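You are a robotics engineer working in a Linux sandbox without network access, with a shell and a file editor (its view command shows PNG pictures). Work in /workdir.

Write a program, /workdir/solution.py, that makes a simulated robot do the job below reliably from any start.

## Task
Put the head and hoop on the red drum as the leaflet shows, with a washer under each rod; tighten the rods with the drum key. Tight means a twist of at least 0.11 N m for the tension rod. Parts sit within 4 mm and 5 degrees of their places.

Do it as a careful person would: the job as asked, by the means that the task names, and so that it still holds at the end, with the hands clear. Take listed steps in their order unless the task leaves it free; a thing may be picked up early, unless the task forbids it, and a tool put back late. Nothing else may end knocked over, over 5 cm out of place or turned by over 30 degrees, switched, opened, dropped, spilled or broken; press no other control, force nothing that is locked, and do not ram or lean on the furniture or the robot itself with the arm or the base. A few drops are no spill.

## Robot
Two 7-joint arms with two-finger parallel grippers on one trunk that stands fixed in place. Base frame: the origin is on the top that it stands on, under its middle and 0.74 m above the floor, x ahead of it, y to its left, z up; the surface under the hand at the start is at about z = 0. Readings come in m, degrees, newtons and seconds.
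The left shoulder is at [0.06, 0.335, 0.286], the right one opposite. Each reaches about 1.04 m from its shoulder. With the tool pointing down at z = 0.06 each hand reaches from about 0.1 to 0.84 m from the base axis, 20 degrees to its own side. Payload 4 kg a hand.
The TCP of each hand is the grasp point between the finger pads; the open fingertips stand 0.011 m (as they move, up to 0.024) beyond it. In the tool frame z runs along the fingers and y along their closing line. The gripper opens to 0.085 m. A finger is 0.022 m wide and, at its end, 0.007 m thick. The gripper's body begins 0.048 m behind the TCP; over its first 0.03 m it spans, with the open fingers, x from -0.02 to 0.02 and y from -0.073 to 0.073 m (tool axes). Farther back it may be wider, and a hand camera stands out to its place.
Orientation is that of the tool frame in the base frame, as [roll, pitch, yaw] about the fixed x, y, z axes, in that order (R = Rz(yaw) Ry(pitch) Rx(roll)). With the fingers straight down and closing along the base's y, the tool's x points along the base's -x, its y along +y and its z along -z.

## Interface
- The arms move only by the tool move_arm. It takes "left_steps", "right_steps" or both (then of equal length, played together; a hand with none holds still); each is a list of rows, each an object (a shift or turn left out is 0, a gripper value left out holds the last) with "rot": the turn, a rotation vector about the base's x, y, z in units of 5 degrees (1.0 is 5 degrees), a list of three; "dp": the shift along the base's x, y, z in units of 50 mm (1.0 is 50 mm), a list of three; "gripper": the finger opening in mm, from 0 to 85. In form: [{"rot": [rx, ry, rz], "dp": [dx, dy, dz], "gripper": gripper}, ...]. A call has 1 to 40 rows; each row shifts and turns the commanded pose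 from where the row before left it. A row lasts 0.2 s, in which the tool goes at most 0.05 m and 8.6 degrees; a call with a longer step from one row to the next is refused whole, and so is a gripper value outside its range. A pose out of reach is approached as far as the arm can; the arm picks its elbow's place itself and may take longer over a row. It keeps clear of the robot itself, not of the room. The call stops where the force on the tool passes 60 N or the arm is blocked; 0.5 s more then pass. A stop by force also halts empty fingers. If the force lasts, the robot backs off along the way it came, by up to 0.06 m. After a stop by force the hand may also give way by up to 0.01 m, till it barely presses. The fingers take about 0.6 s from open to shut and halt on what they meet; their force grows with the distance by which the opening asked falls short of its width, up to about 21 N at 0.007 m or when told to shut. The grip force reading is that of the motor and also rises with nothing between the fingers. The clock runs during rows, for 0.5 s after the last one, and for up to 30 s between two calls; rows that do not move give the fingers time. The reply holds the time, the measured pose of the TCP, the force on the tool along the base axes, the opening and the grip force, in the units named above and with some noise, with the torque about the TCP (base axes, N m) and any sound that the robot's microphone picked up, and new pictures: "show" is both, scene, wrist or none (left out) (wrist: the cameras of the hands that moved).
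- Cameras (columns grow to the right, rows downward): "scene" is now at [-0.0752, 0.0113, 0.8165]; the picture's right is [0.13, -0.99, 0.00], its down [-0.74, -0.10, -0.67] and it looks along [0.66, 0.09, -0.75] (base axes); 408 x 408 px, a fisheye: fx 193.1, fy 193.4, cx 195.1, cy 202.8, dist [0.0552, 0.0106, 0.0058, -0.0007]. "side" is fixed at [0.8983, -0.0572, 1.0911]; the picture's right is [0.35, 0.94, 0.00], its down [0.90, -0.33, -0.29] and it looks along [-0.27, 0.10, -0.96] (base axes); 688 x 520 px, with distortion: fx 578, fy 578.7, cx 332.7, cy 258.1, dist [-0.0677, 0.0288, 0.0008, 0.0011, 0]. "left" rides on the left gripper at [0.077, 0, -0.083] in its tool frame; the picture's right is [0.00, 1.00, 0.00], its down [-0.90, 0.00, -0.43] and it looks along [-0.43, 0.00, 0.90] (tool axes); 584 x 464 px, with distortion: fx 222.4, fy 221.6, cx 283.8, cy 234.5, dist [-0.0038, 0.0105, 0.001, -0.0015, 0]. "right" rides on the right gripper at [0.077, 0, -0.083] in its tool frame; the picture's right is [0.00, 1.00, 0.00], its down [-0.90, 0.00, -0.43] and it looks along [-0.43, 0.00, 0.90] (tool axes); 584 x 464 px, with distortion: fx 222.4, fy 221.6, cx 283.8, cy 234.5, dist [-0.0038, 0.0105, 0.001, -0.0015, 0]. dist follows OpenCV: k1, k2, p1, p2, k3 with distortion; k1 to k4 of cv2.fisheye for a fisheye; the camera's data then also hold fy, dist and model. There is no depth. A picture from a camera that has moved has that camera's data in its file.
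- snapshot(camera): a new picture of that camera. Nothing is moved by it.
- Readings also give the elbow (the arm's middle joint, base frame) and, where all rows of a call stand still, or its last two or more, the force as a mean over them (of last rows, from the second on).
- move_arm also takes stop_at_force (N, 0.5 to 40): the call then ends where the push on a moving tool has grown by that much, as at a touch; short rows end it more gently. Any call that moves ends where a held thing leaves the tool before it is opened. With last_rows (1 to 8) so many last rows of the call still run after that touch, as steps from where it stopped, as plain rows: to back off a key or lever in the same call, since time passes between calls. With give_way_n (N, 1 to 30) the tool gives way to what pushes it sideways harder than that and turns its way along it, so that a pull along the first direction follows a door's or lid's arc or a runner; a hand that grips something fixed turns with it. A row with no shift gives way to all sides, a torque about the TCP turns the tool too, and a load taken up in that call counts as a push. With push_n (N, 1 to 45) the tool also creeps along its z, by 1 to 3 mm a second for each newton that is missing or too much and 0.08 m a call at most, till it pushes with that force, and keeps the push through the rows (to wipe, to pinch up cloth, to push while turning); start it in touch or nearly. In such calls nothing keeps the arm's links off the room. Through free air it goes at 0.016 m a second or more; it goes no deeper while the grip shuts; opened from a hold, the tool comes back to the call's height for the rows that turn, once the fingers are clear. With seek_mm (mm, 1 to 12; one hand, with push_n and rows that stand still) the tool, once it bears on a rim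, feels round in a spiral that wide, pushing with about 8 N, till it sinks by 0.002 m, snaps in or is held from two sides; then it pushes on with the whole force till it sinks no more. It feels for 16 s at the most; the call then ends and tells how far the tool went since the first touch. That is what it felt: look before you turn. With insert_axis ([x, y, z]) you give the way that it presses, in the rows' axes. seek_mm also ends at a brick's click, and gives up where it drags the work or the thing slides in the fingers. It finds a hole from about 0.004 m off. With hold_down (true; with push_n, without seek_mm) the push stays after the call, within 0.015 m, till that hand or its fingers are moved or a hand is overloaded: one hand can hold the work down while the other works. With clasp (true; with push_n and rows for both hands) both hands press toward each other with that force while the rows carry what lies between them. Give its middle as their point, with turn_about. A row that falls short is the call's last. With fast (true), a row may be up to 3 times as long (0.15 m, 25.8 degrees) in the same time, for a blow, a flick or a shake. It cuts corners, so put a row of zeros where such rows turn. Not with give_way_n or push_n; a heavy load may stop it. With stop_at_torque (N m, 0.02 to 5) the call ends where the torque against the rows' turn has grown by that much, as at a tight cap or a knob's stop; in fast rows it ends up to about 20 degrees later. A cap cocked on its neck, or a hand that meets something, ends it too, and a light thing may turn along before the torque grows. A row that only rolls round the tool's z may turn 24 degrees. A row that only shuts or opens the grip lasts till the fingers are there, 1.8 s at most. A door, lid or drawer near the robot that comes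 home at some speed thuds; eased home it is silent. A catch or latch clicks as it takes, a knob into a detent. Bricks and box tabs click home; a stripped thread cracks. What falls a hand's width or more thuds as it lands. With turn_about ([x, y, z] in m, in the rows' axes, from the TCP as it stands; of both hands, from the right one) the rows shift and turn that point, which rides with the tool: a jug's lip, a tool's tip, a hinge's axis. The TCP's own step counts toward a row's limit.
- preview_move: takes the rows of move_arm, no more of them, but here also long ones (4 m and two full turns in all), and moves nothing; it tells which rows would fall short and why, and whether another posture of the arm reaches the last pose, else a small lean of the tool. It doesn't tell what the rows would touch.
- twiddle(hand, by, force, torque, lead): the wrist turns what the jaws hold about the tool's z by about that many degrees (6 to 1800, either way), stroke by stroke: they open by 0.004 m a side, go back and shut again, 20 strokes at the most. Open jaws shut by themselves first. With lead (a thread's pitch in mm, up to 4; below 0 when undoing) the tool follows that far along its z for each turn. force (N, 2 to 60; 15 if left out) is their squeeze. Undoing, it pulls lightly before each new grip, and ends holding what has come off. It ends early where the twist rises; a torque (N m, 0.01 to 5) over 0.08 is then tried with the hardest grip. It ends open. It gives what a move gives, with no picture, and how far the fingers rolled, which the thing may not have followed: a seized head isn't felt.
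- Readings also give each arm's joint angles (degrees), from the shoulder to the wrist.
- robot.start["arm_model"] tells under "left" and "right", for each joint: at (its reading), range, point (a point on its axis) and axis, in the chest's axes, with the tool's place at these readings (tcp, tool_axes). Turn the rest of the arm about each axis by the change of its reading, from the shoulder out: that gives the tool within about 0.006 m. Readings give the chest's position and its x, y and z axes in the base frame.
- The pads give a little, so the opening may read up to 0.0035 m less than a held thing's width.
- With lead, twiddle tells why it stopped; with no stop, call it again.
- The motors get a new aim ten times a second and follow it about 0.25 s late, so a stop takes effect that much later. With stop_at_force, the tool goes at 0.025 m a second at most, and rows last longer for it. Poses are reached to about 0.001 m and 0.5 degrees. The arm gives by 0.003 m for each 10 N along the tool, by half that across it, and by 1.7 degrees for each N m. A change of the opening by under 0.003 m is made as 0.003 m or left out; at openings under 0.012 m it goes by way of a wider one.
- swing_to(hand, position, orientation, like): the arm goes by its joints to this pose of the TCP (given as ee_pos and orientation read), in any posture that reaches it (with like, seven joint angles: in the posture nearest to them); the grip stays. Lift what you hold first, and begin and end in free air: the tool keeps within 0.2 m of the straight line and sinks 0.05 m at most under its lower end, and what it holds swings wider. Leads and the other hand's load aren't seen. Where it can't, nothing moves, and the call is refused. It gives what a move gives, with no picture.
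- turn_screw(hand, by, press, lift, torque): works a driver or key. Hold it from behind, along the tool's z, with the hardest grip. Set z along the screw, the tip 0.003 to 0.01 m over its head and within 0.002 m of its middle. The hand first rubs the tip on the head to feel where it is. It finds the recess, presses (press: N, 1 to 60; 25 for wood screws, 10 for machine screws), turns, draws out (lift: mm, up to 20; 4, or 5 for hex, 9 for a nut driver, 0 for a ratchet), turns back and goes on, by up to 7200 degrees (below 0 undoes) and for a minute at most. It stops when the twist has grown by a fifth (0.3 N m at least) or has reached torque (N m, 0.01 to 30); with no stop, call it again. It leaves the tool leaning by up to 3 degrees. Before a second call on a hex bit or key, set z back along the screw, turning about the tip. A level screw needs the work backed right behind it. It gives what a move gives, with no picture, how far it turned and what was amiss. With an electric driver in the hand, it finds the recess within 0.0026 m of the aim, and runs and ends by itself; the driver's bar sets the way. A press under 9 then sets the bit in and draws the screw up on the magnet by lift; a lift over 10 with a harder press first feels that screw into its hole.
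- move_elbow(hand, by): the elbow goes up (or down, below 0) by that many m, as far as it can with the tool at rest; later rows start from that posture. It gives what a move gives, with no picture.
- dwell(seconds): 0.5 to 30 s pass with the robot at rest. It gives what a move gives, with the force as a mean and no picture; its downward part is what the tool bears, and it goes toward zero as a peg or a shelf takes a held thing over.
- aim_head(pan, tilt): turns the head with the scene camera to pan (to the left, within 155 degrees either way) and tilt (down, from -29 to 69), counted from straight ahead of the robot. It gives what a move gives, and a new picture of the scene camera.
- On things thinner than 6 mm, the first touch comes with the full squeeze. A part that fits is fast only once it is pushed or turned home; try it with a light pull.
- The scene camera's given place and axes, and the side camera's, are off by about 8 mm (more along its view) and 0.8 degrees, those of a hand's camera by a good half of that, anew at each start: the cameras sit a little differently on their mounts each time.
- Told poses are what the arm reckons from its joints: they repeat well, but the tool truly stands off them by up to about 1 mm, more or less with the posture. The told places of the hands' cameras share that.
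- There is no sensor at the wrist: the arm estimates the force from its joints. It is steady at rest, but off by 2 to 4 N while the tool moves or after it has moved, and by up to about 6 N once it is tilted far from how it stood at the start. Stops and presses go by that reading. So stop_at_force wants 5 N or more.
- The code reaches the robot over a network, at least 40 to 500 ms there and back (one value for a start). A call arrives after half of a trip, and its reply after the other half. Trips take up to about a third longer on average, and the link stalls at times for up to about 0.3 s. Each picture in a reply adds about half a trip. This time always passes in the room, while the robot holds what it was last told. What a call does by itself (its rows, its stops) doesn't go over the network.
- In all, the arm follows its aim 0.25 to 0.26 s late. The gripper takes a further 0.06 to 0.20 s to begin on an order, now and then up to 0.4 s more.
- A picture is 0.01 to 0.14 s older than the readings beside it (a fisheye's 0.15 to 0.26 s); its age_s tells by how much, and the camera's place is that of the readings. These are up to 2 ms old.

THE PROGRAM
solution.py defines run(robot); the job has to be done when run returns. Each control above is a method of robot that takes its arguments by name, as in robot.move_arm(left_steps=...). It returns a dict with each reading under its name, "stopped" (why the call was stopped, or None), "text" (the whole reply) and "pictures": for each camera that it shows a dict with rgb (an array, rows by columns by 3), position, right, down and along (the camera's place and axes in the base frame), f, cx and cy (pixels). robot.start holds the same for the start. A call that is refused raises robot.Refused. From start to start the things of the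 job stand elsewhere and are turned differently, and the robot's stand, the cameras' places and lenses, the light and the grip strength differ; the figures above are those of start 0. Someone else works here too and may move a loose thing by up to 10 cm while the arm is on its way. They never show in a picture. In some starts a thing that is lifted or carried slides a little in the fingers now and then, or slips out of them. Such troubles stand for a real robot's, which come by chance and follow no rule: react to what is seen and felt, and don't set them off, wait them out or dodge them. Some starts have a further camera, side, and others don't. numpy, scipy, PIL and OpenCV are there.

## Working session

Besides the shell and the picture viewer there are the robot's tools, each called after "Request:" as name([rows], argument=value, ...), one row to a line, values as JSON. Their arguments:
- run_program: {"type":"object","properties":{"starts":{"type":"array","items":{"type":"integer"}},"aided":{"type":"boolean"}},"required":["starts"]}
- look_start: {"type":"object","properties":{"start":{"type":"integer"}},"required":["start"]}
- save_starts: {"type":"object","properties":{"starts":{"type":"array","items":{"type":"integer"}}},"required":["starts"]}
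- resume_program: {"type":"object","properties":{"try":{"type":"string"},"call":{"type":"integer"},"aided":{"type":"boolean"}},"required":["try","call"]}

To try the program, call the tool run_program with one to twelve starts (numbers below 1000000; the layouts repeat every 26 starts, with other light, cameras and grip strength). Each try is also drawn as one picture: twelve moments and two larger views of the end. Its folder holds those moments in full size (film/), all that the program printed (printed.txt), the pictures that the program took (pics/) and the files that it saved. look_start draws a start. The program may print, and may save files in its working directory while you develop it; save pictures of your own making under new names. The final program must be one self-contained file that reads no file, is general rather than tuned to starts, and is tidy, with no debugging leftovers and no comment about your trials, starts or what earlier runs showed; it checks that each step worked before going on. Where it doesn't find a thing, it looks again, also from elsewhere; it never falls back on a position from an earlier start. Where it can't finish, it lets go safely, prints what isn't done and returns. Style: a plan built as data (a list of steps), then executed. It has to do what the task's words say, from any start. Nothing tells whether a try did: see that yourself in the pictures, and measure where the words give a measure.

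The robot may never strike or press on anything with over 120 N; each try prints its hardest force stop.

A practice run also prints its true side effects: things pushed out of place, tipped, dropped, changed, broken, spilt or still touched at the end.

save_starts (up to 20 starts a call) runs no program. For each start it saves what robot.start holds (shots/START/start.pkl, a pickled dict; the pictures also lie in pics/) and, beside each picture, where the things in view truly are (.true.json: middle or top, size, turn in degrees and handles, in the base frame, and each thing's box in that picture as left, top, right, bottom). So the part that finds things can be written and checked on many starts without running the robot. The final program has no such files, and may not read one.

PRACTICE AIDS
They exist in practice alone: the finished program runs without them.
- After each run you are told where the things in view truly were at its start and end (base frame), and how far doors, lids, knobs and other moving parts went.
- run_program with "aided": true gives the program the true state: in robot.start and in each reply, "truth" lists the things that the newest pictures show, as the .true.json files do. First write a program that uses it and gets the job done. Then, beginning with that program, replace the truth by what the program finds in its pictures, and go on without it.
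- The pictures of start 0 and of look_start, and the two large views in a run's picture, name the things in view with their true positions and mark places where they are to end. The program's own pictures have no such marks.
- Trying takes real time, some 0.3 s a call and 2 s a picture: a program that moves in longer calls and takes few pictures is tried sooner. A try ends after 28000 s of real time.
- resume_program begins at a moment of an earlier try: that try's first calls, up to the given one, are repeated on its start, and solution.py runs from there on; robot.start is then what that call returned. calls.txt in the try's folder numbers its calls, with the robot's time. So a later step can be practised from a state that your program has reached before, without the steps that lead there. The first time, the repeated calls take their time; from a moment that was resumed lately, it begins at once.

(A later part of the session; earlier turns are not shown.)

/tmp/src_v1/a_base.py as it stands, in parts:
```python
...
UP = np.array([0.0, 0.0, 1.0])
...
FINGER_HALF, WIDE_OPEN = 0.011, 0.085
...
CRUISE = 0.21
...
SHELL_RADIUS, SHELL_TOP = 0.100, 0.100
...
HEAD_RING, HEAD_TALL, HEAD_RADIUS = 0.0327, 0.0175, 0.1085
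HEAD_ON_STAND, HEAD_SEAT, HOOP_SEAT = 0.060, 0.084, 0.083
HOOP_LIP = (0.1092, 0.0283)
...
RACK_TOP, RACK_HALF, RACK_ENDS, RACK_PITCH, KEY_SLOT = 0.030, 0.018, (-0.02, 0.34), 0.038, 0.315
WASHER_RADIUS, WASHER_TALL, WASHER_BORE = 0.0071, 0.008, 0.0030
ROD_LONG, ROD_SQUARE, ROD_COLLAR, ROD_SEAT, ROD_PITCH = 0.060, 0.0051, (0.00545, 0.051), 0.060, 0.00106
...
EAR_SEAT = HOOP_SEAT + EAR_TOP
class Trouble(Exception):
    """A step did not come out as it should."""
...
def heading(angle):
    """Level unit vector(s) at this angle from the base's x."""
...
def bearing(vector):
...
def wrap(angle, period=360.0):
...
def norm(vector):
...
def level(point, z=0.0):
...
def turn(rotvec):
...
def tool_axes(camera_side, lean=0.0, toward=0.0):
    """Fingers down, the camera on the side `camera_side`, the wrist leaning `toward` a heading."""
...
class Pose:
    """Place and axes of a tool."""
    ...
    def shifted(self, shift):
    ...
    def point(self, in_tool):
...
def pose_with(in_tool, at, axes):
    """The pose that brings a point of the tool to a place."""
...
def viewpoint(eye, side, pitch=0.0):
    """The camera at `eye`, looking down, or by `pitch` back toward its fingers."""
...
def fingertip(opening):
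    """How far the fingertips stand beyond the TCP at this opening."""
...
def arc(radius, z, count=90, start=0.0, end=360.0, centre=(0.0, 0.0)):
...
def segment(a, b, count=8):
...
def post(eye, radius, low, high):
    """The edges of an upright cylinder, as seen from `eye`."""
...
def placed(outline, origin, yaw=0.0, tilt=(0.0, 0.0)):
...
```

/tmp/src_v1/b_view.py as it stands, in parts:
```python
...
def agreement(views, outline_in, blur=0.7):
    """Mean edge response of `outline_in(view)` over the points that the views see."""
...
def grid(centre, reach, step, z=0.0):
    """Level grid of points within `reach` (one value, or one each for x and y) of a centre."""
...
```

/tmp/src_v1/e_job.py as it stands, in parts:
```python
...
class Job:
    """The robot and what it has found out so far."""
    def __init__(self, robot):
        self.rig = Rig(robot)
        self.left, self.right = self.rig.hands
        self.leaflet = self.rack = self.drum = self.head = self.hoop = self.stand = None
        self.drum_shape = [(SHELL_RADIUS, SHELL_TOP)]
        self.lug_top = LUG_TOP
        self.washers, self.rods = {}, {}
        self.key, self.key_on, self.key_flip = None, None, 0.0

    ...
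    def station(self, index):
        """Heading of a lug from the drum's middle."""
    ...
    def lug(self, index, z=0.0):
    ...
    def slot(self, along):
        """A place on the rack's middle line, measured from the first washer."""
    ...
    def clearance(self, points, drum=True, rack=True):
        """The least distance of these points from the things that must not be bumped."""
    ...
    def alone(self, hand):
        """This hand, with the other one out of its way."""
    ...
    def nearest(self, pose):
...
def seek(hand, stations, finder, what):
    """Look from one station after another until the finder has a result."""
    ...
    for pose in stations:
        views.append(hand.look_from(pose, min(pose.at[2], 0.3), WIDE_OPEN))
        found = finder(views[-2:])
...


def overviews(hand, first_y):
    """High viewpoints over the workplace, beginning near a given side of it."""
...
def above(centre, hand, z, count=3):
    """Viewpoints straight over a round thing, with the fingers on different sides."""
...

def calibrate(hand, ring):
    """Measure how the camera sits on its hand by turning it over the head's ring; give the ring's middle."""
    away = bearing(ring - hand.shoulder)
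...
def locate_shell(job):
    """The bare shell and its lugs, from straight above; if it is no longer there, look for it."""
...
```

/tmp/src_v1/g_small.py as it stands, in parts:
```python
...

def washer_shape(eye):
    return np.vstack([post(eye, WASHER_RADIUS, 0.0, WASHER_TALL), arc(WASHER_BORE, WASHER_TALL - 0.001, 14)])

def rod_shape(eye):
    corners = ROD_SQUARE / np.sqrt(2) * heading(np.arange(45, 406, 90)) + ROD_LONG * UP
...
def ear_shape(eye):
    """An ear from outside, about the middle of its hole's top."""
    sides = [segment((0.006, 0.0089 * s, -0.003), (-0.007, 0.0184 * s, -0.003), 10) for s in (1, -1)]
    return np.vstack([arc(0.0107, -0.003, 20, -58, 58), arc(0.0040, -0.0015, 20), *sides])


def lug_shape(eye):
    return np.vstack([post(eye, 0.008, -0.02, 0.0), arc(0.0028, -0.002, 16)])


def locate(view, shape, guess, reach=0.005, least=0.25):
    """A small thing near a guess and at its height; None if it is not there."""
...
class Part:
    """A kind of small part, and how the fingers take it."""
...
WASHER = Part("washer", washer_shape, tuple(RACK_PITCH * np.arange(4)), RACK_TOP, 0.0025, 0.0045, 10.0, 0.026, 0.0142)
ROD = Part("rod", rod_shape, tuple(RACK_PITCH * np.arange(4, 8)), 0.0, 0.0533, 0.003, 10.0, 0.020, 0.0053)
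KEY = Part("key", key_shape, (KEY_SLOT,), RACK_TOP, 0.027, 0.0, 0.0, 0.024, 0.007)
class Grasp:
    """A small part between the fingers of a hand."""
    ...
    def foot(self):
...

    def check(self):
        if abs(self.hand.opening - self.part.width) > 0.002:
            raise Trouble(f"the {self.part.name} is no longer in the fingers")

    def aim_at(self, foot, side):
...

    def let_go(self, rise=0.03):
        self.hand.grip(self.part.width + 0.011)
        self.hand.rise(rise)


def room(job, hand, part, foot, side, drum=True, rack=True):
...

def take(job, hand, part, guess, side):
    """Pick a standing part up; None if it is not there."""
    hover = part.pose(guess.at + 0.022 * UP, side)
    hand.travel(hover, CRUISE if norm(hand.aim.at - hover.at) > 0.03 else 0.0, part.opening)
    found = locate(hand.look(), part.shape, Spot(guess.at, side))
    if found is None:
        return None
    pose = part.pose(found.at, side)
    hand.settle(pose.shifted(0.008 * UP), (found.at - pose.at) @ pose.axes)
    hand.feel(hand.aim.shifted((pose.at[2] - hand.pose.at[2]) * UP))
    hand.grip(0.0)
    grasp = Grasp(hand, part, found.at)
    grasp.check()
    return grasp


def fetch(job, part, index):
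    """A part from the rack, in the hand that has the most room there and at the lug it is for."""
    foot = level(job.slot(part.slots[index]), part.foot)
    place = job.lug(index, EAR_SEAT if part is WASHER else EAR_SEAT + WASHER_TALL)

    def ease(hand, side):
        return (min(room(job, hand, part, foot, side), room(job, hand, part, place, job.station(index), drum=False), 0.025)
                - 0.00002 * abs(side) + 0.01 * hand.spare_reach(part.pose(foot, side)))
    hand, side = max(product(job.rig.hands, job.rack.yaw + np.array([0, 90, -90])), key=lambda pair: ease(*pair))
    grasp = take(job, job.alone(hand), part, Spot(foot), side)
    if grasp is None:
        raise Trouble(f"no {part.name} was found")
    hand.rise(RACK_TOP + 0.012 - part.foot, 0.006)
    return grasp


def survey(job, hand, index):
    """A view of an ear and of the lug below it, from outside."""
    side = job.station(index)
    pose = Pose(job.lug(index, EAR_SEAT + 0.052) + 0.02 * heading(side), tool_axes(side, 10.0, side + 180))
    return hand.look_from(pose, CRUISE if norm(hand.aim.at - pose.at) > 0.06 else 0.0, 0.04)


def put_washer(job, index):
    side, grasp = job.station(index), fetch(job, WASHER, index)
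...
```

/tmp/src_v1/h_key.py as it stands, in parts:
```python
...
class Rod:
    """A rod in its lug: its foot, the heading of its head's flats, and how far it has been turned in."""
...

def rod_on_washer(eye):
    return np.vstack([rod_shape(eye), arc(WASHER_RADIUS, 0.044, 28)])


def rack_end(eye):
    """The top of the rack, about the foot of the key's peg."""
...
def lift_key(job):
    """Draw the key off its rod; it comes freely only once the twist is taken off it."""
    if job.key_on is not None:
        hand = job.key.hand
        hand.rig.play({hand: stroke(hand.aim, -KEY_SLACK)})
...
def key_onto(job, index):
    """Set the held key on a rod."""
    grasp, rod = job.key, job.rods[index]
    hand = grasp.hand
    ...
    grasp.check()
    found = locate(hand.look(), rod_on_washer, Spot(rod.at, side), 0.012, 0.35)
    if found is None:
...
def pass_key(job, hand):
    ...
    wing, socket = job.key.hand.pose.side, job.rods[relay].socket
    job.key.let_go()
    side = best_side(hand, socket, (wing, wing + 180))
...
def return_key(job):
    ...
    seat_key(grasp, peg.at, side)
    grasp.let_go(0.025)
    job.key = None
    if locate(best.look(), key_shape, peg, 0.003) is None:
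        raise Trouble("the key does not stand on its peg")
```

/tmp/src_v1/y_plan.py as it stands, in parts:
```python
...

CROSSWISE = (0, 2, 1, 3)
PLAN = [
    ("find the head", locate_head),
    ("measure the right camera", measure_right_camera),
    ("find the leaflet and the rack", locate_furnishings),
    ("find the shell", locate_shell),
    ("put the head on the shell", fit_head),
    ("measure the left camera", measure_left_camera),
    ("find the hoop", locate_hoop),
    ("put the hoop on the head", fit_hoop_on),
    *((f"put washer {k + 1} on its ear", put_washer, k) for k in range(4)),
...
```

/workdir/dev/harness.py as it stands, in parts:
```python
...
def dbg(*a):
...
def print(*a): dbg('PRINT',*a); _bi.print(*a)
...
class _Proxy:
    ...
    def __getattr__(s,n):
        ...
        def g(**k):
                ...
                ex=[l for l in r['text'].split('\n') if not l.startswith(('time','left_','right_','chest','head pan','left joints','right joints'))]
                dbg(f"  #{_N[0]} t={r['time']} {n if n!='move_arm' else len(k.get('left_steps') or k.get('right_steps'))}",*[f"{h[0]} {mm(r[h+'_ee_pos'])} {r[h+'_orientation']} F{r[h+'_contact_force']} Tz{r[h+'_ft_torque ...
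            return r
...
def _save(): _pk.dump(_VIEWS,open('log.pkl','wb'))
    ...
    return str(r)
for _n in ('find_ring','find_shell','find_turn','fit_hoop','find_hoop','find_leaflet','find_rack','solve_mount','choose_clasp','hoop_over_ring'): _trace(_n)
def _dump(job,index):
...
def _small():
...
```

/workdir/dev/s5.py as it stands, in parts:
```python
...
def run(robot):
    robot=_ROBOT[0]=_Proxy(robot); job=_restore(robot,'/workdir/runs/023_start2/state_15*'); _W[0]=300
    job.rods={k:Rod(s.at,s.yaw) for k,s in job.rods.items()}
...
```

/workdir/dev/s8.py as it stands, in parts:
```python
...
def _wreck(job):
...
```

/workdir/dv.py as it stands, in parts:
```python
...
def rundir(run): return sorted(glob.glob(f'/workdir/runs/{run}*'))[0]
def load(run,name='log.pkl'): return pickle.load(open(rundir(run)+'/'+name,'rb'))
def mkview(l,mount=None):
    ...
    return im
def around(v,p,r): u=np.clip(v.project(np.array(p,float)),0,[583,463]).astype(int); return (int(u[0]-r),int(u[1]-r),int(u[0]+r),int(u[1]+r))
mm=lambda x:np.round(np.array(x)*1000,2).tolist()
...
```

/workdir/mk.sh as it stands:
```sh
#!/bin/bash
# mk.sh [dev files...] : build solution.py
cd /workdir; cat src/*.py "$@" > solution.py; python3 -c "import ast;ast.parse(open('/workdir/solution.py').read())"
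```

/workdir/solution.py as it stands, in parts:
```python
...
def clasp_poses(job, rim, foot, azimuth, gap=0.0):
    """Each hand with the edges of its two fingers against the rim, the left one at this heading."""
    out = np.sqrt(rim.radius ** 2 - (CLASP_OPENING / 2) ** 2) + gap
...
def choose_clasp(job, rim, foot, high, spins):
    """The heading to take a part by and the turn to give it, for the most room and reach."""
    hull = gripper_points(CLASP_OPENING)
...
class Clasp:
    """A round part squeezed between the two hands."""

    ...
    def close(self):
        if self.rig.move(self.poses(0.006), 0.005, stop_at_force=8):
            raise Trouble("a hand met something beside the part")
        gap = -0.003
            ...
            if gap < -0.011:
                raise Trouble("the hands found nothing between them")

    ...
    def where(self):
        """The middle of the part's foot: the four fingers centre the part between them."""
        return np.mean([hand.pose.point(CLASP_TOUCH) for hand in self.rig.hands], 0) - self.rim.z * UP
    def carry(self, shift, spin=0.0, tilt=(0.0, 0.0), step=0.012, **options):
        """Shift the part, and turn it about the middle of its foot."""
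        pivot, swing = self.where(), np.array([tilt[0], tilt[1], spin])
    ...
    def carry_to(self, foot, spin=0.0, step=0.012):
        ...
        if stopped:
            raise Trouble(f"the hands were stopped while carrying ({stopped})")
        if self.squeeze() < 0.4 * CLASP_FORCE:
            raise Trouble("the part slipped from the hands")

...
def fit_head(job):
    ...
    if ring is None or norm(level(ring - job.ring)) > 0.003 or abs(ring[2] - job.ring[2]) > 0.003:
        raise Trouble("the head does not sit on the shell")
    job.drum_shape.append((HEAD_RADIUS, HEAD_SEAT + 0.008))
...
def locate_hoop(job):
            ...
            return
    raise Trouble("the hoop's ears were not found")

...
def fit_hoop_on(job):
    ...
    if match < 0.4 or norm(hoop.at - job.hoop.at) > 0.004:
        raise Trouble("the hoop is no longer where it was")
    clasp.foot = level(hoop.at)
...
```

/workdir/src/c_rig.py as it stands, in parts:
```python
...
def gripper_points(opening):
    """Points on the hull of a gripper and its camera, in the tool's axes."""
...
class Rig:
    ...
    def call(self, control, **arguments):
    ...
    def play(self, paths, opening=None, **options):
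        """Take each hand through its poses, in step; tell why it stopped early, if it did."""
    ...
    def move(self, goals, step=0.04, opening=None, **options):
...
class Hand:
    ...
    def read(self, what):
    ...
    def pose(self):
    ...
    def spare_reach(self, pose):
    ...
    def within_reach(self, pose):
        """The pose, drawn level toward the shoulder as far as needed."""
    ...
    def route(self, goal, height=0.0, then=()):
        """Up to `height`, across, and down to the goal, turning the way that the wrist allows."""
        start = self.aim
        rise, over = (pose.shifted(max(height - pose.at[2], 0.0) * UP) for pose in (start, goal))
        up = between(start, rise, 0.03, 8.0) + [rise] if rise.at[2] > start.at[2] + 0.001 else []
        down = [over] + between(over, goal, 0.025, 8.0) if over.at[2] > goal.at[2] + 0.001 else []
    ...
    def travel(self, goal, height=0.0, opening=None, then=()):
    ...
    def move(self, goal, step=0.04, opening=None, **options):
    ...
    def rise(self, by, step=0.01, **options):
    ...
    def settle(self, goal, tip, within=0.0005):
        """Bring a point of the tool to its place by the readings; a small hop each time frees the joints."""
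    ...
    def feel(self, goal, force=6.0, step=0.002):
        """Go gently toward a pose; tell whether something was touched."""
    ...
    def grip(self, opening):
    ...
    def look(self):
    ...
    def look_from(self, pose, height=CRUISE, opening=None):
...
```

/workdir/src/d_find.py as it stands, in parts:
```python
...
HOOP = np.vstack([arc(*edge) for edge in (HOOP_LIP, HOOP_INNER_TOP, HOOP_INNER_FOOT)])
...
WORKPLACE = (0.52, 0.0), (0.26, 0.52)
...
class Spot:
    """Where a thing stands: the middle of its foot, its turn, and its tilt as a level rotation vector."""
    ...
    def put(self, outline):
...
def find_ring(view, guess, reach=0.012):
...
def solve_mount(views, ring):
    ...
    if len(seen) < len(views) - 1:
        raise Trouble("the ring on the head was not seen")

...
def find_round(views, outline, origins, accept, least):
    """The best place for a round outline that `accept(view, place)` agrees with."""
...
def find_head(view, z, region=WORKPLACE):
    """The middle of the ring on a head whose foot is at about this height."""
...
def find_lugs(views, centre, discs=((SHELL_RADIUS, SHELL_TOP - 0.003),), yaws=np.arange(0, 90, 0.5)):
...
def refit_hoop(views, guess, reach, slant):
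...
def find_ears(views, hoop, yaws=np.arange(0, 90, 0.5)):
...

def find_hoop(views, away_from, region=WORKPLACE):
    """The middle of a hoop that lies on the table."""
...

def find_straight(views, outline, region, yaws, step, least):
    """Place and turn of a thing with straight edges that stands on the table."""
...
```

```bash
cd /workdir; cat > src/f_clasp.py <<'E'


# ---------------------------------------------------------------- head and hoop, carried between both hands

CLASP_OPENING, CLASP_LEAN, CLASP_FORCE = 0.040, 15.0, 12.0
CLASP_TOUCH = np.array([FINGER_HALF, 0.0, fingertip(CLASP_OPENING) - 0.0105])


@dataclass
class Rim:
    """The edge by which a round part is clasped, and the height at which the part is carried."""
    radius: float
    z: float
    tall: float
    carried: float


HEAD_RIM, HOOP_RIM = Rim(HEAD_RADIUS, 0.0, 0.018, SHELL_TOP + 0.028), Rim(*HOOP_LIP, 0.030, HEAD_SEAT + HEAD_TALL + 0.018)


def clasp_poses(job, rim, part, azimuth, gap=0.0):
    """Each hand with the edges of its two fingers against the rim, the left one at this heading."""
    out, tilt = np.sqrt(rim.radius ** 2 - (CLASP_OPENING / 2) ** 2) + gap, turn([*part.tilt, 0.0])
    return {hand: pose_with(CLASP_TOUCH, part.at + tilt @ (rim.z * UP + out * heading(a)), tilt @ tool_axes(a + 180, CLASP_LEAN, a))
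            for hand, a in ((job.left, azimuth), (job.right, azimuth + 180))}


def choose_clasp(job, rim, part, spins):
    """The heading to take a part by and the turn to give it, for the most room and reach."""
    hull, seat = gripper_points(CLASP_OPENING), Spot(level(job.drum.at, HEAD_SEAT))

    def room(spot, azimuth):
        poses = clasp_poses(job, rim, spot, azimuth, 0.008)
        gaps = [job.clearance(pose.point(hull), drum=norm(level(spot.at - seat.at)) > 0.03) for pose in poses.values()]
        reach = [hand.spare_reach(pose.shifted((rim.carried - spot.at[2]) * UP)) + 0.02 for hand, pose in poses.items()]
        return min(*gaps, *reach, 0.03)

    def awkward(azimuth, spin):
        over_ear = rim is HOOP_RIM and 4 < abs(wrap(azimuth - part.yaw, 90)) < 22
        return 0.00004 * abs(azimuth - bearing(part.at) - 90) + 0.00002 * abs(spin) + 0.008 * over_ear
    options = [(min(room(part, a), room(seat, a + spin)), a, spin) for a in range(20, 165, 5) for spin in spins if 40 <= a + spin <= 150]
    margin, azimuth, spin = max(options, key=lambda option: option[0] - awkward(*option[1:]))
    if margin < 0.002:
        raise Trouble("there is no room for the hands")
    return azimuth, spin


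class Clasp:
    """A round part squeezed between the two hands."""

    def __init__(self, job, rim, part, spins):
        self.job, self.rig, self.rim, self.part = job, job.rig, rim, part
        self.azimuth, self.spin = choose_clasp(job, rim, part, spins)
        self.spun = 0.0

    def poses(self, gap):
        return clasp_poses(self.job, self.rim, self.part, self.azimuth, gap)

    def hover(self):
        poses = self.poses(0.007)
        for hand in sorted(poses, key=lambda hand: -hand.outward * self.part.at[1]):
            hand.travel(poses[hand].shifted((self.rim.tall - self.rim.z + 0.03) * UP), CRUISE, CLASP_OPENING)

    def close(self):
        if self.rig.move(self.poses(0.007), 0.005, stop_at_force=8):
            raise Trouble("a hand met something beside the part")
        gap = -0.004
        self.job.left.braced = self.job.right.braced = True
        while True:
            self.rig.move(self.poses(gap), 0.003)
            lack = CLASP_FORCE - self.squeeze()
            if lack < 1.5:
                self.job.clasp = self
                return
            gap -= min(lack / 2500, 0.002)
            if gap < -0.013:
                raise Trouble("the hands found nothing between them")

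    def squeeze(self):
        self.rig.call("dwell", seconds=0.5)
        push = self.job.left.read("contact_force") - self.job.right.read("contact_force")
        return float(push @ heading(self.azimuth + self.spun)) / 2

    def where(self):
        """The middle of the part's foot: the four fingers centre the part between them."""
        return np.mean([hand.pose.point(CLASP_TOUCH) for hand in self.rig.hands], 0) - self.rim.z * UP

    def carry(self, shift, spin=0.0, tilt=(0.0, 0.0), step=0.012, **options):
        """Shift the part, and turn it about the middle of its foot."""
        pivot, swing = self.where(), np.array([tilt[0], tilt[1], spin])
        count = int(np.ceil(max(norm(shift) / step, norm(swing) / 2.5, 2)))
        shares = np.r_[0.3, np.ones(count - 1), 0.3].cumsum() / (count - 0.4)
        paths = {hand: [Pose(pivot + u * shift + turn(u * swing) @ (hand.aim.at - pivot), turn(u * swing) @ hand.aim.axes)
                        for u in [*shares, 1.0, 1.0]] for hand in self.rig.hands}
        self.spun += spin
        return self.rig.play(paths, **options)

    def carry_over(self, place, spin):
        """Up to the carrying height, and across to a place."""
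        for goal, angle, step in ((self.where(), 0.0, 0.008), (place, spin, 0.012)):
            stopped = self.carry(level(goal, self.rim.carried) - self.where(), angle, step=step)
            if stopped:
                raise Trouble(f"the hands were stopped while carrying ({stopped})")
            if self.squeeze() < 0.4 * CLASP_FORCE:
                self.job.clasp = None
                raise Trouble("the part slipped from the hands")

    def lower(self, by, force):
        return self.carry(-by * UP, step=0.003, stop_at_force=force)

    def open(self):
        self.rig.move({hand: hand.aim.shifted(0.015 * heading(self.azimuth + self.spun + 90 - 90 * hand.outward))
                       for hand in self.rig.hands}, 0.003)
        self.job.left.braced = self.job.right.braced = False
        self.job.clasp = None
        self.rig.move({hand: hand.aim.shifted(0.05 * UP) for hand in self.rig.hands}, 0.015)
        self.rig.call("dwell", seconds=0.5)

    def put_back(self):
        self.carry_over(self.part.at, -self.spun)
        self.lower(self.where()[2] - self.part.at[2], 10)
        self.open()


def on_drum(job, part):
    return norm(level(part.at - job.drum.at)) < 0.03


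def relocate_head(job):
    """The head, on its stand or wherever else it has come to lie."""
    def anywhere(views):
        return next((ring for z in (HEAD_ON_STAND, SHELL_TOP - 0.01, 0.0) if (ring := find_head(views[-1], z)) is not None), None)
    hand = job.alone(job.right)
    ring = seek(hand, overviews(hand, -0.22), anywhere, "the head")
    return Spot(seek(hand, above(ring, hand, ring[2] + 0.17), lambda views: find_ring(views[-1], ring, 0.02), "the head's ring")
                - HEAD_TALL * UP)


def fit_head(job):
    head, job.head = job.head or relocate_head(job), None
    if not on_drum(job, head):
        locate_shell(job)
    clasp = Clasp(job, HEAD_RIM, head, (0, -15, -30, -45, 15, 30))
    clasp.hover()
    ring = find_ring(job.right.look(), head.at + HEAD_TALL * UP)
    if ring is None:
        raise Trouble("the head is no longer where it was")
    head.at = level(ring, head.at[2])
    clasp.close()
    clasp.carry_over(job.drum.at, clasp.spin)
    clasp.lower(clasp.where()[2] - HEAD_SEAT - 0.001, 10)
    if clasp.where()[2] > HEAD_SEAT + 0.008:
        raise Trouble("the head does not go over the shell")
    clasp.open()
    ring = find_ring(job.right.look(), job.ring)
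    if ring is None or norm(level(ring - job.ring)) > 0.003 or abs(ring[2] - job.ring[2]) > 0.003:
        raise Trouble("the head does not sit on the shell")
    job.drum_shape.append((HEAD_RADIUS, HEAD_SEAT + 0.008))


def measure_left_camera(job):
    calibrate(job.alone(job.left), job.ring)


def locate_hoop(job):
    """The hoop with its ears, on the table or loosely on the drum."""
    hand = job.alone(job.left)
    centre = seek(hand, overviews(hand, 0.22), lambda views: find_hoop(views[-1:], job.drum.at), "the hoop")
    views = [hand.look_from(pose, CRUISE) for pose in above(centre, hand, centre[2] + 0.27, 2)]
    hoop = refit_hoop(views, Spot(centre), 0.012, 0.0 if centre[2] == 0.0 else 4.0)
    if hoop is not None and centre[2] == 0.0:
        hoop = Spot(level(hoop.at))
    yaw = None if hoop is None else find_ears(views, hoop)
    if yaw is None:
        raise Trouble("the hoop's ears were not found")
    return Spot(hoop.at, yaw, hoop.tilt)


def hoop_over_ring(job, guess):
    """The hoop as both cameras see it, each of them measuring against the head's ring."""
    views = [hand.look() for hand in job.rig.hands]
    rings = [find_ring(view, job.ring) for view in views]
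    if all(ring is None for ring in rings):
        raise Trouble("the drum is no longer where it was")
    for view, ring in zip(views, rings):
        view.eye = view.eye if ring is None else view.eye + job.ring - ring
    hoop = refit_hoop(views, Spot(guess), 0.006, 8.0)
    if hoop is None:
        raise Trouble("the hoop is not seen over the drum")
    yaw = find_ears(views, hoop, job.drum.yaw + np.arange(-8, 8.1, 0.5))
    return Spot(hoop.at, job.drum.yaw if yaw is None else yaw, hoop.tilt)


def fit_hoop_on(job):
    if job.doubt:
        locate_drum(job, job.alone(job.right))
    hoop = locate_hoop(job)
    clasp = Clasp(job, HOOP_RIM, hoop, wrap(job.drum.yaw - hoop.yaw, 90) + np.array([-90, 0, 90]))
    clasp.hover()
    seen = refit_hoop([hand.look() for hand in job.rig.hands], hoop, 0.003, 0.0)
    if seen is None or norm(seen.at - hoop.at) > 0.005:
        raise Trouble("the hoop is no longer where it was")
    hoop.at = level(seen.at, hoop.at[2])
    clasp.close()
    clasp.carry_over(job.drum.at, clasp.spin)
    for attempt in range(5):
        hoop = hoop_over_ring(job, clasp.where())
        shift, spin = job.ring + 0.007 * UP - hoop.at, job.drum.yaw - hoop.yaw
        if norm(shift[:2]) < 0.001 and abs(shift[2]) < 0.003 and norm(hoop.tilt) < 1.0 and abs(spin) < 1.0 or attempt == 4:
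            break
        clasp.carry(shift, 0.8 * spin, -0.7 * np.array(hoop.tilt), 0.005)
    clasp.lower(hoop.at[2] - HOOP_SEAT - 0.0015, 14)
    clasp.open()
    hoop = hoop_over_ring(job, level(job.drum.at, HOOP_SEAT))
    if (norm(level(hoop.at - job.drum.at)) > 0.003 or hoop.at[2] > HOOP_SEAT + 0.0035 or norm(hoop.tilt) > 1.8
            or abs(hoop.yaw - job.drum.yaw) > 2.2):
        raise Trouble("the hoop does not sit on the head")
    job.drum_shape += [(0.112, EAR_SEAT), (HOOP_LIP[0], HOOP_SEAT + HOOP_RIM.tall)]
    job.lug_top = EAR_SEAT
E
python3 - <<'E'
def sub(f,a,b,n=1):
    s=open(f).read(); assert a in s,(f,a); open(f,'w').write(s.replace(a,b,n))
s=open('/workdir/src/d_find.py').read()
a=s.index('def find_hoop('); b=s.index('def find_straight')
s=s[:a]+'''def find_hoop(views, drum):
    """The middle of a hoop that lies on the table, or else on the drum."""
    on_table = grid(*WORKPLACE, 0.004)
    on_table = on_table[np.linalg.norm(on_table[:, :2] - drum[:2], axis=1) > 0.19]
    for origins in (on_table, grid(drum, 0.03, 0.003, HOOP_SEAT + 0.005)):
        place = find_round(views, HOOP, origins, lambda view, place: True, 0.3)
        if place is not None:
            return place
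    return None


'''+s[b:]
open('/workdir/src/d_find.py','w').write(s)
sub('/workdir/src/e_job.py','self.head = self.hoop = self.stand = None','self.head = self.stand = None\n        self.doubt, self.clasp = False, None')
open('/workdir/src/e_job.py','a').write('''

def locate_drum(job, hand):
    """The drum with the head on it, looked for anew; what stands on it has moved with it."""
    ring = seek(hand, overviews(hand, job.drum.at[1]), lambda views: find_head(views[-1], HEAD_SEAT, (job.drum.at, 0.16)), "the drum")
    views = [hand.look_from(pose, CRUISE) for pose in above(ring, hand, 0.335, 2)]
    rings = [found for view in views if (found := find_ring(view, level(ring, job.ring[2]))) is not None]
    if not rings:
        raise Trouble("the drum is no longer where it was")
    centre, yaws = level(np.mean(rings, 0)), job.drum.yaw + np.arange(-45, 45, 0.5)
    if job.lug_top == EAR_SEAT:
        yaw = find_ears(views, Spot(centre + HOOP_SEAT * UP), yaws)
    else:
        yaw = find_lugs(views + [hand.look_from(pose, CRUISE) for pose in around(centre, hand)], centre, job.drum_shape, yaws)
    if yaw is None:
        raise Trouble("the drum's lugs were not found")
    for part in [*job.washers.values(), *job.rods.values()]:
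        part.at, part.yaw = centre + turn((yaw - job.drum.yaw) * UP) @ (part.at - job.drum.at), part.yaw + yaw - job.drum.yaw
    job.drum = Spot(centre, yaw)
''')
sub('/workdir/src/e_job.py','def calibrate(','''def around(centre, hand):
    """Viewpoints over the drum's edge, from which its lugs show beside the head."""
    away = bearing(centre - hand.shoulder)
    return [viewpoint(level(centre, 0.32) + 0.11 * heading(away + a), away + a / 3) for a in (90, 180, -90)]


def calibrate(''')
sub('/workdir/src/e_job.py','views.append(hand.look_from(pose, min(pose.at[2], 0.3), WIDE_OPEN))','views.append(hand.look_from(pose, min(pose.at[2], 0.3)))')
sub('/workdir/src/y_plan.py','    ("find the shell", locate_shell),\n','')
sub('/workdir/src/y_plan.py','    ("find the hoop", locate_hoop),\n','')
E
sed -i 's/^def around(v,p,r)/def box_at(v,p,r)/' dv.py; grep -n "WIDE_OPEN" src/*.py
```

```text
src/a_base.py:19:FINGER_HALF, WIDE_OPEN = 0.011, 0.085
src/e_job.py:94:    views = [hand.look_from(Pose(ring + up * UP + out * heading(away + a), tool_axes(away + a)), CRUISE if k == 0 else 0.0, WIDE_OPEN)
src/e_job.py:127:        views = [hand.look_from(pose, CRUISE, WIDE_OPEN) for pose in above(job.drum.at, hand, 0.335, 2)]
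```

```bash
cd /workdir; python3 - <<'E'
def sub(f,a,b,n=1):
    f='/workdir/src/'+f; s=open(f).read(); assert a in s,(f,a); open(f,'w').write(s.replace(a,b,n))
sub('e_job.py','self.doubt, self.clasp = False, None','self.clasp = self.held = None')
sub('e_job.py','''        self.washers, self.rods = {}, {}
        self.key, self.key_on, self.key_flip = None, None, 0.0''','''        self.washers, self.rods, self.taken = {}, {}, set()
        self.key_on, self.key_flip = None, 0.0''')
sub('f_clasp.py','''    if job.doubt:
        locate_drum(job, job.alone(job.right))
''','')
sub('g_small.py','''def lug_shape(eye):
    return np.vstack([post(eye, 0.008, -0.02, 0.0), arc(0.0028, -0.002, 16)])
''','''def racked_rod(eye):
    edges = [segment((x, -0.025, RACK_TOP), (x, 0.025, RACK_TOP), 14) for x in (-RACK_HALF, RACK_HALF)]
    holes = [arc(0.0033, RACK_TOP, 12, centre=(0.0, y)) for y in (-RACK_PITCH, 0.0, RACK_PITCH)]
    return np.vstack([rod_shape(eye), *edges, *holes])


def standing_rod(rod, station):
    """The shape of a rod in its lug, with the washer and the ear below its head."""
    ear = (EAR_SEAT - rod.at[2]) * UP
    outline = np.vstack([placed(rod_shape(None), np.zeros(3), rod.yaw - station), arc(WASHER_RADIUS, ear[2] + WASHER_TALL, 28),
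                         placed(EAR_EDGE, ear)])
    return lambda eye: outline
''')
sub('g_small.py','''    """An ear from outside, about the middle of its hole's top."""
    sides = [segment((0.006, 0.0089 * s, -0.003), (-0.007, 0.0184 * s, -0.003), 10) for s in (1, -1)]
    return np.vstack([arc(0.0107, -0.003, 20, -58, 58), arc(0.0040, -0.0015, 20), *sides])
''','''    """An ear from outside, about the middle of its hole's top."""
    return np.vstack([EAR_EDGE, arc(0.0040, -0.0015, 20)])
''')
sub('g_small.py','''def washer_shape(eye):''','''EAR_EDGE = np.vstack([arc(0.0107, -0.003, 20, -58, 58),
                      *(segment((0.006, 0.0089 * s, -0.003), (-0.007, 0.0184 * s, -0.003), 10) for s in (1, -1))])


def washer_shape(eye):''')
sub('g_small.py','ROD = Part("rod", rod_shape,','ROD = Part("rod", racked_rod,')
s=open('/workdir/src/g_small.py').read()
s=s[:s.index('def take(job')]+'''def take(job, hand, part, guess, side):
    """Pick a standing part up."""
    hover = part.pose(guess.at + 0.022 * UP, side)
    found = locate(hand.look_from(hover, CRUISE, part.opening), part.shape, guess, 0.004, 0.2)
    if found is None:
        found = locate(hand.look_from(hover.shifted(0.015 * UP - 0.05 * heading(side)), 0.0), part.shape, guess, 0.008, 0.2)
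    if found is None:
        raise Trouble(f"the {part.name} was not found")
    pose = part.pose(found.at, side)
    hand.travel(pose.shifted(0.008 * UP), hand.aim.at[2] * (norm(level(pose.at - hand.aim.at)) > 0.01))
    hand.settle(pose.shifted(0.008 * UP), (found.at - pose.at) @ pose.axes)
    hand.feel(hand.aim.shifted((pose.at[2] - hand.pose.at[2]) * UP))
    hand.grip(0.0)
    job.held = Grasp(hand, part, found.at)
    job.held.check()
    return job.held


def fetch(job, part, index):
    """A part from the rack, in the hand that has the most room there and at the lug it is for."""
    foot = level(job.slot(part.slots[index]), part.foot)
    place = job.lug(index, EAR_SEAT if part is WASHER else EAR_SEAT + WASHER_TALL)

    def ease(hand, side):
        return (min(room(job, hand, part, foot, side), room(job, hand, part, place, job.station(index), drum=False), 0.025)
                - 0.00002 * abs(side) + 0.01 * hand.spare_reach(part.pose(foot, side)))
    hand, side = max(product(job.rig.hands, job.rack.yaw + np.array([0, 90, -90])), key=lambda pair: ease(*pair))
    take(job, job.alone(hand), part, Spot(foot, job.rack.yaw), side)
    job.taken.add((part.name, index))
    hand.rise(RACK_TOP + 0.012 - part.foot, 0.006)


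def let_go(job, rise=0.03):
    hand = job.held.hand
    hand.grip(job.held.part.width + 0.011)
    job.held = None
    hand.rise(rise)
    return hand


def survey(job, hand, index, shape, guess):
    """Look for a part at an ear from outside, and if need be from above as well."""
    side = job.station(index)
    for out, up in ((0.02, 0.052), (-0.04, 0.06)):
        pose = Pose(job.lug(index, EAR_SEAT + up) + out * heading(side), tool_axes(side, 10.0, side + 180))
        found = locate(hand.look_from(pose, CRUISE, 0.04), shape, Spot(guess, side), 0.004)
        if found is not None:
            return found
    return None


def put_washer(job, index):
    side, seat = job.station(index), job.lug(index, EAR_SEAT)
    if (WASHER.name, index) not in job.taken:
        fetch(job, WASHER, index)
    if job.held is None:
        hand = job.alone(job.nearest(WASHER.pose(seat, side)))
    else:
        grasp = job.held
        view = grasp.hand.look_from(grasp.pose(seat + 0.035 * UP, side))
        grasp.check()
        ear = locate(view, ear_shape, Spot(seat, side), 0.008)
        if ear is None:
            raise Trouble("an ear of the hoop was not found")
        grasp.aim_at(ear.at + 0.008 * UP, side)
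        grasp.lower(EAR_SEAT + 0.0005)
        hand, seat = let_go(job), ear.at
    washer = survey(job, hand, index, washer_shape, seat)
    if washer is None:
        raise Trouble("a washer does not sit on its ear")
    job.washers[index] = washer


def put_rod(job, index):
    side, washer = job.station(index), job.washers[index]
    if (ROD.name, index) not in job.taken:
        fetch(job, ROD, index)
    if job.held is None:
        hand = job.alone(job.nearest(ROD.pose(washer.at, side)))
    else:
        grasp = job.held
        view = grasp.hand.look_from(grasp.pose(washer.at + (WASHER_TALL + 0.025) * UP, side))
        grasp.check()
        washer = locate(view, washer_shape, washer, 0.005)
        if washer is None:
            raise Trouble("a washer was not found on its ear")
        grasp.aim_at(washer.at + (WASHER_TALL + 0.005) * UP, side)
        if grasp.lower(ROD_SEAT - 0.001) > ROD_SEAT + 0.003:
            raise Trouble("a rod did not go into its lug")
        hand = let_go(job)
    rod = Rod(level(washer.at, ROD_SEAT), side)
    found = survey(job, hand, index, standing_rod(rod, side), rod.at)
    if found is None:
        raise Trouble("a rod does not stand in its lug")
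    job.rods[index] = Rod(found.at, side)
'''
s=s.replace('''
    def let_go(self, rise=0.03):
        self.hand.grip(self.part.width + 0.011)
        self.hand.rise(rise)
''','')
open('/workdir/src/g_small.py','w').write(s)
s=open('/workdir/src/h_key.py').read()
s=s.replace('''def rod_on_washer(eye):
    return np.vstack([rod_shape(eye), arc(WASHER_RADIUS, 0.044, 28)])


''','').replace('job.key.let_go()','let_go(job)').replace('job.key.','job.held.').replace('job.key,','job.held,')
s=s.replace("locate(hand.look(), rod_on_washer, Spot(rod.at, side), 0.012, 0.35)","locate(hand.look(), standing_rod(rod, job.station(index)), Spot(rod.at, job.station(index)), 0.012, 0.27)")
s=s.replace('''    job.held, job.key_flip = take(job, job.alone(hand), KEY, Spot(socket), side), job.key_flip + wing - side
''','''    job.key_flip += wing - side
    take(job, job.alone(hand), KEY, Spot(socket, side), side)
''')
s=s.replace('''    job.held, job.key_flip = take(job, hand, KEY, Spot(foot), job.rack.yaw), 0.0
    if job.key is None:
        raise Trouble("the key was not found")
''','''    take(job, hand, KEY, Spot(foot, job.rack.yaw), job.rack.yaw)
''')
s=s.replace('''    grasp.let_go(0.025)
    job.key = None
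''','''    let_go(job, 0.025)
''')
open('/workdir/src/h_key.py','w').write(s)
sub('c_rig.py','''        start = self.aim
        rise, over''','''        start = self.aim
        height = height if norm(level(goal.at - start.at)) > 0.065 or abs(wrap(goal.side - start.side)) > 15 else min(height, start.at[2])
        rise, over''')
sub('g_small.py','''    hand.travel(pose.shifted(0.008 * UP), hand.aim.at[2] * (norm(level(pose.at - hand.aim.at)) > 0.01))
''','''    if norm(level(pose.at - hand.aim.at)) > 0.01:
        hand.travel(pose.shifted(0.008 * UP), CRUISE)
''')
E
cat > src/z_run.py <<'E'


def recover(job):
    """After trouble: put down what is clasped, lift the hands into free air and see where the drum is."""
    if job.clasp is not None:
        job.clasp.put_back()
    if job.held is not None and not job.held.holds():
        job.held = job.key_on = None
    if job.held is not None:
        lift_key(job)
    for hand in job.rig.hands:
        hand.braced, hand.aim = False, hand.pose
        if job.held is None or job.held.hand is not hand:
            hand.grip(max(hand.opening, 0.024))
    job.rig.move({hand: hand.within_reach(hand.aim.shifted(max(CRUISE - hand.aim.at[2], 0.0) * UP)) for hand in job.rig.hands}, 0.01)
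    if len(job.drum_shape) > 1:
        locate_drum(job, job.alone(job.held.hand if job.held else job.right))


def attempt(job, name, action, *arguments):
    """Do one step of the plan, trying again after trouble; tell whether it is done."""
    for retry in range(TRIES):
        try:
            if retry:
                recover(job)
            action(job, *arguments)
            return True
        except Trouble as trouble:
            print(f"{name}: {trouble}")
    return False


def run(robot):
    job = Job(robot)
    for number, step in enumerate(PLAN):
        if not attempt(job, *step):
            print("Not done: " + "; ".join(name for name, *_ in PLAN[number:]))
            return
    print("The drum is assembled.")
E
python3 - <<'E'
def sub(f,a,b,n=1):
    f='/workdir/src/'+f; s=open(f).read(); assert a in s,(f,a); open(f,'w').write(s.replace(a,b,n))
sub('g_small.py','''    def check(self):
        if abs(self.hand.opening - self.part.width) > 0.002:
''','''    def holds(self):
        return abs(self.hand.opening - self.part.width) < 0.002

    def check(self):
        if not self.holds():
''')
sub('y_plan.py','CROSSWISE = (0, 2, 1, 3)','TRIES, CROSSWISE = 4, (0, 2, 1, 3)')
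E
grep -n "job.key\b" src/*.py
cat > /tmp/a.py <<'E'
exec(open('dv.py').read())
for r in ('032_start3','032_start6'):
    L=load(r); st=pickle.load(open(glob.glob(rundir(r)+'/state_15*')[0],'rb')); d=st['job']['drum'][2]
    for i,l in enumerate(L):
        for (name,g,yaw,at,m) in l.get('fits',[]):
            if name in('rod_shape','rod_on_washer') and g[2]>.04:
                v=mkview(l); stn=d['yaw']+90*round((bearing(g-d['at'])-d['yaw'])/90)
                sh=standing_rod(Rod(g,yaw),stn); f=locate(v,sh,Spot(g,stn),.012,-9)
                print(r[-1],i,name,f'{m:.2f}',mm(f.at-at),round(agreement([v],lambda v:f.put(sh(0))),2))
E
python3 /tmp/a.py
```

```text
3 53 rod_shape 0.43 [-1.32, -0.83, 0.0] 0.45
3 56 rod_shape 0.31 [1.03, -0.8, 0.0] 0.32
3 59 rod_shape 0.37 [1.7, 0.52, 0.0] 0.36
3 62 rod_shape 0.38 [-0.09, 0.71, 0.0] 0.39
3 64 rod_on_washer 0.52 [0.23, -0.25, 0.0] 0.62
6 53 rod_shape 0.48 [-1.35, -0.56, 0.0] 0.47
6 56 rod_shape 0.26 [0.06, -1.01, 0.0] 0.34
6 59 rod_shape 0.35 [0.93, 0.71, 0.0] 0.39
6 62 rod_shape 0.31 [0.77, 0.62, 0.0] 0.37
6 64 rod_on_washer 0.57 [0.08, -0.02, 0.0] 0.65
```

```bash
cd /workdir; sed -i 's/> 15 else min(height, start.at\[2\])/> 15 else min(height, max(start.at[2], goal.at[2]))/' src/c_rig.py
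sed -i "s/'find_turn','fit_hoop','find_hoop'/'find_turn','refit_hoop','find_hoop'/" dev/harness.py
cat > dev/s10.py <<'E'
_recover0=recover
def recover(job):
    dbg('RECOVER'); _small(); _recover0(job)
def _go(job,first=0,skip=()):
    t0=_time.time()
    try:
        for i,(name,f,*a) in enumerate(PLAN):
            if i<first or f in skip: continue
            _TAG[0]=f.__name__; dbg('STEP',i,name,f'real {_time.time()-t0:.0f} robot {job.rig.readings["time"]}')
            if not attempt(job,name,f,*a): dbg('GAVEUP',name); _wreck(job); break
            if f in(fit_hoop_on,clear_hands) or i==13: _small()
            _dump(job,i)
    except Exception:
        dbg('FAIL',_tb.format_exc())
    _save()
def run(robot):
    robot=_ROBOT[0]=_Proxy(robot); _go(Job(robot))
E
./mk.sh dev/harness.py dev/s10.py; python3 -m pyflakes solution.py 2>&1 | head; cat > summ.sh <<'E'
#!/bin/bash
# summ.sh RUN : troubles per start
for d in /workdir/runs/$1_start*; do echo "== ${d##*/} last: $(grep ^STEP $d/out.txt | tail -1)"; grep -E "^PRINT|^GAVEUP|Error|^FAIL" $d/out.txt | cut -c1-150; grep HELD $d/out.txt | awk '{gsub(/[][,]/,""); if ($3*$3+$4*$4+$5*$5>6 || $7>2) print "   ",$0}'; done
E
chmod +x summ.sh
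```

```text
python3.13: No module named pyflakes
```

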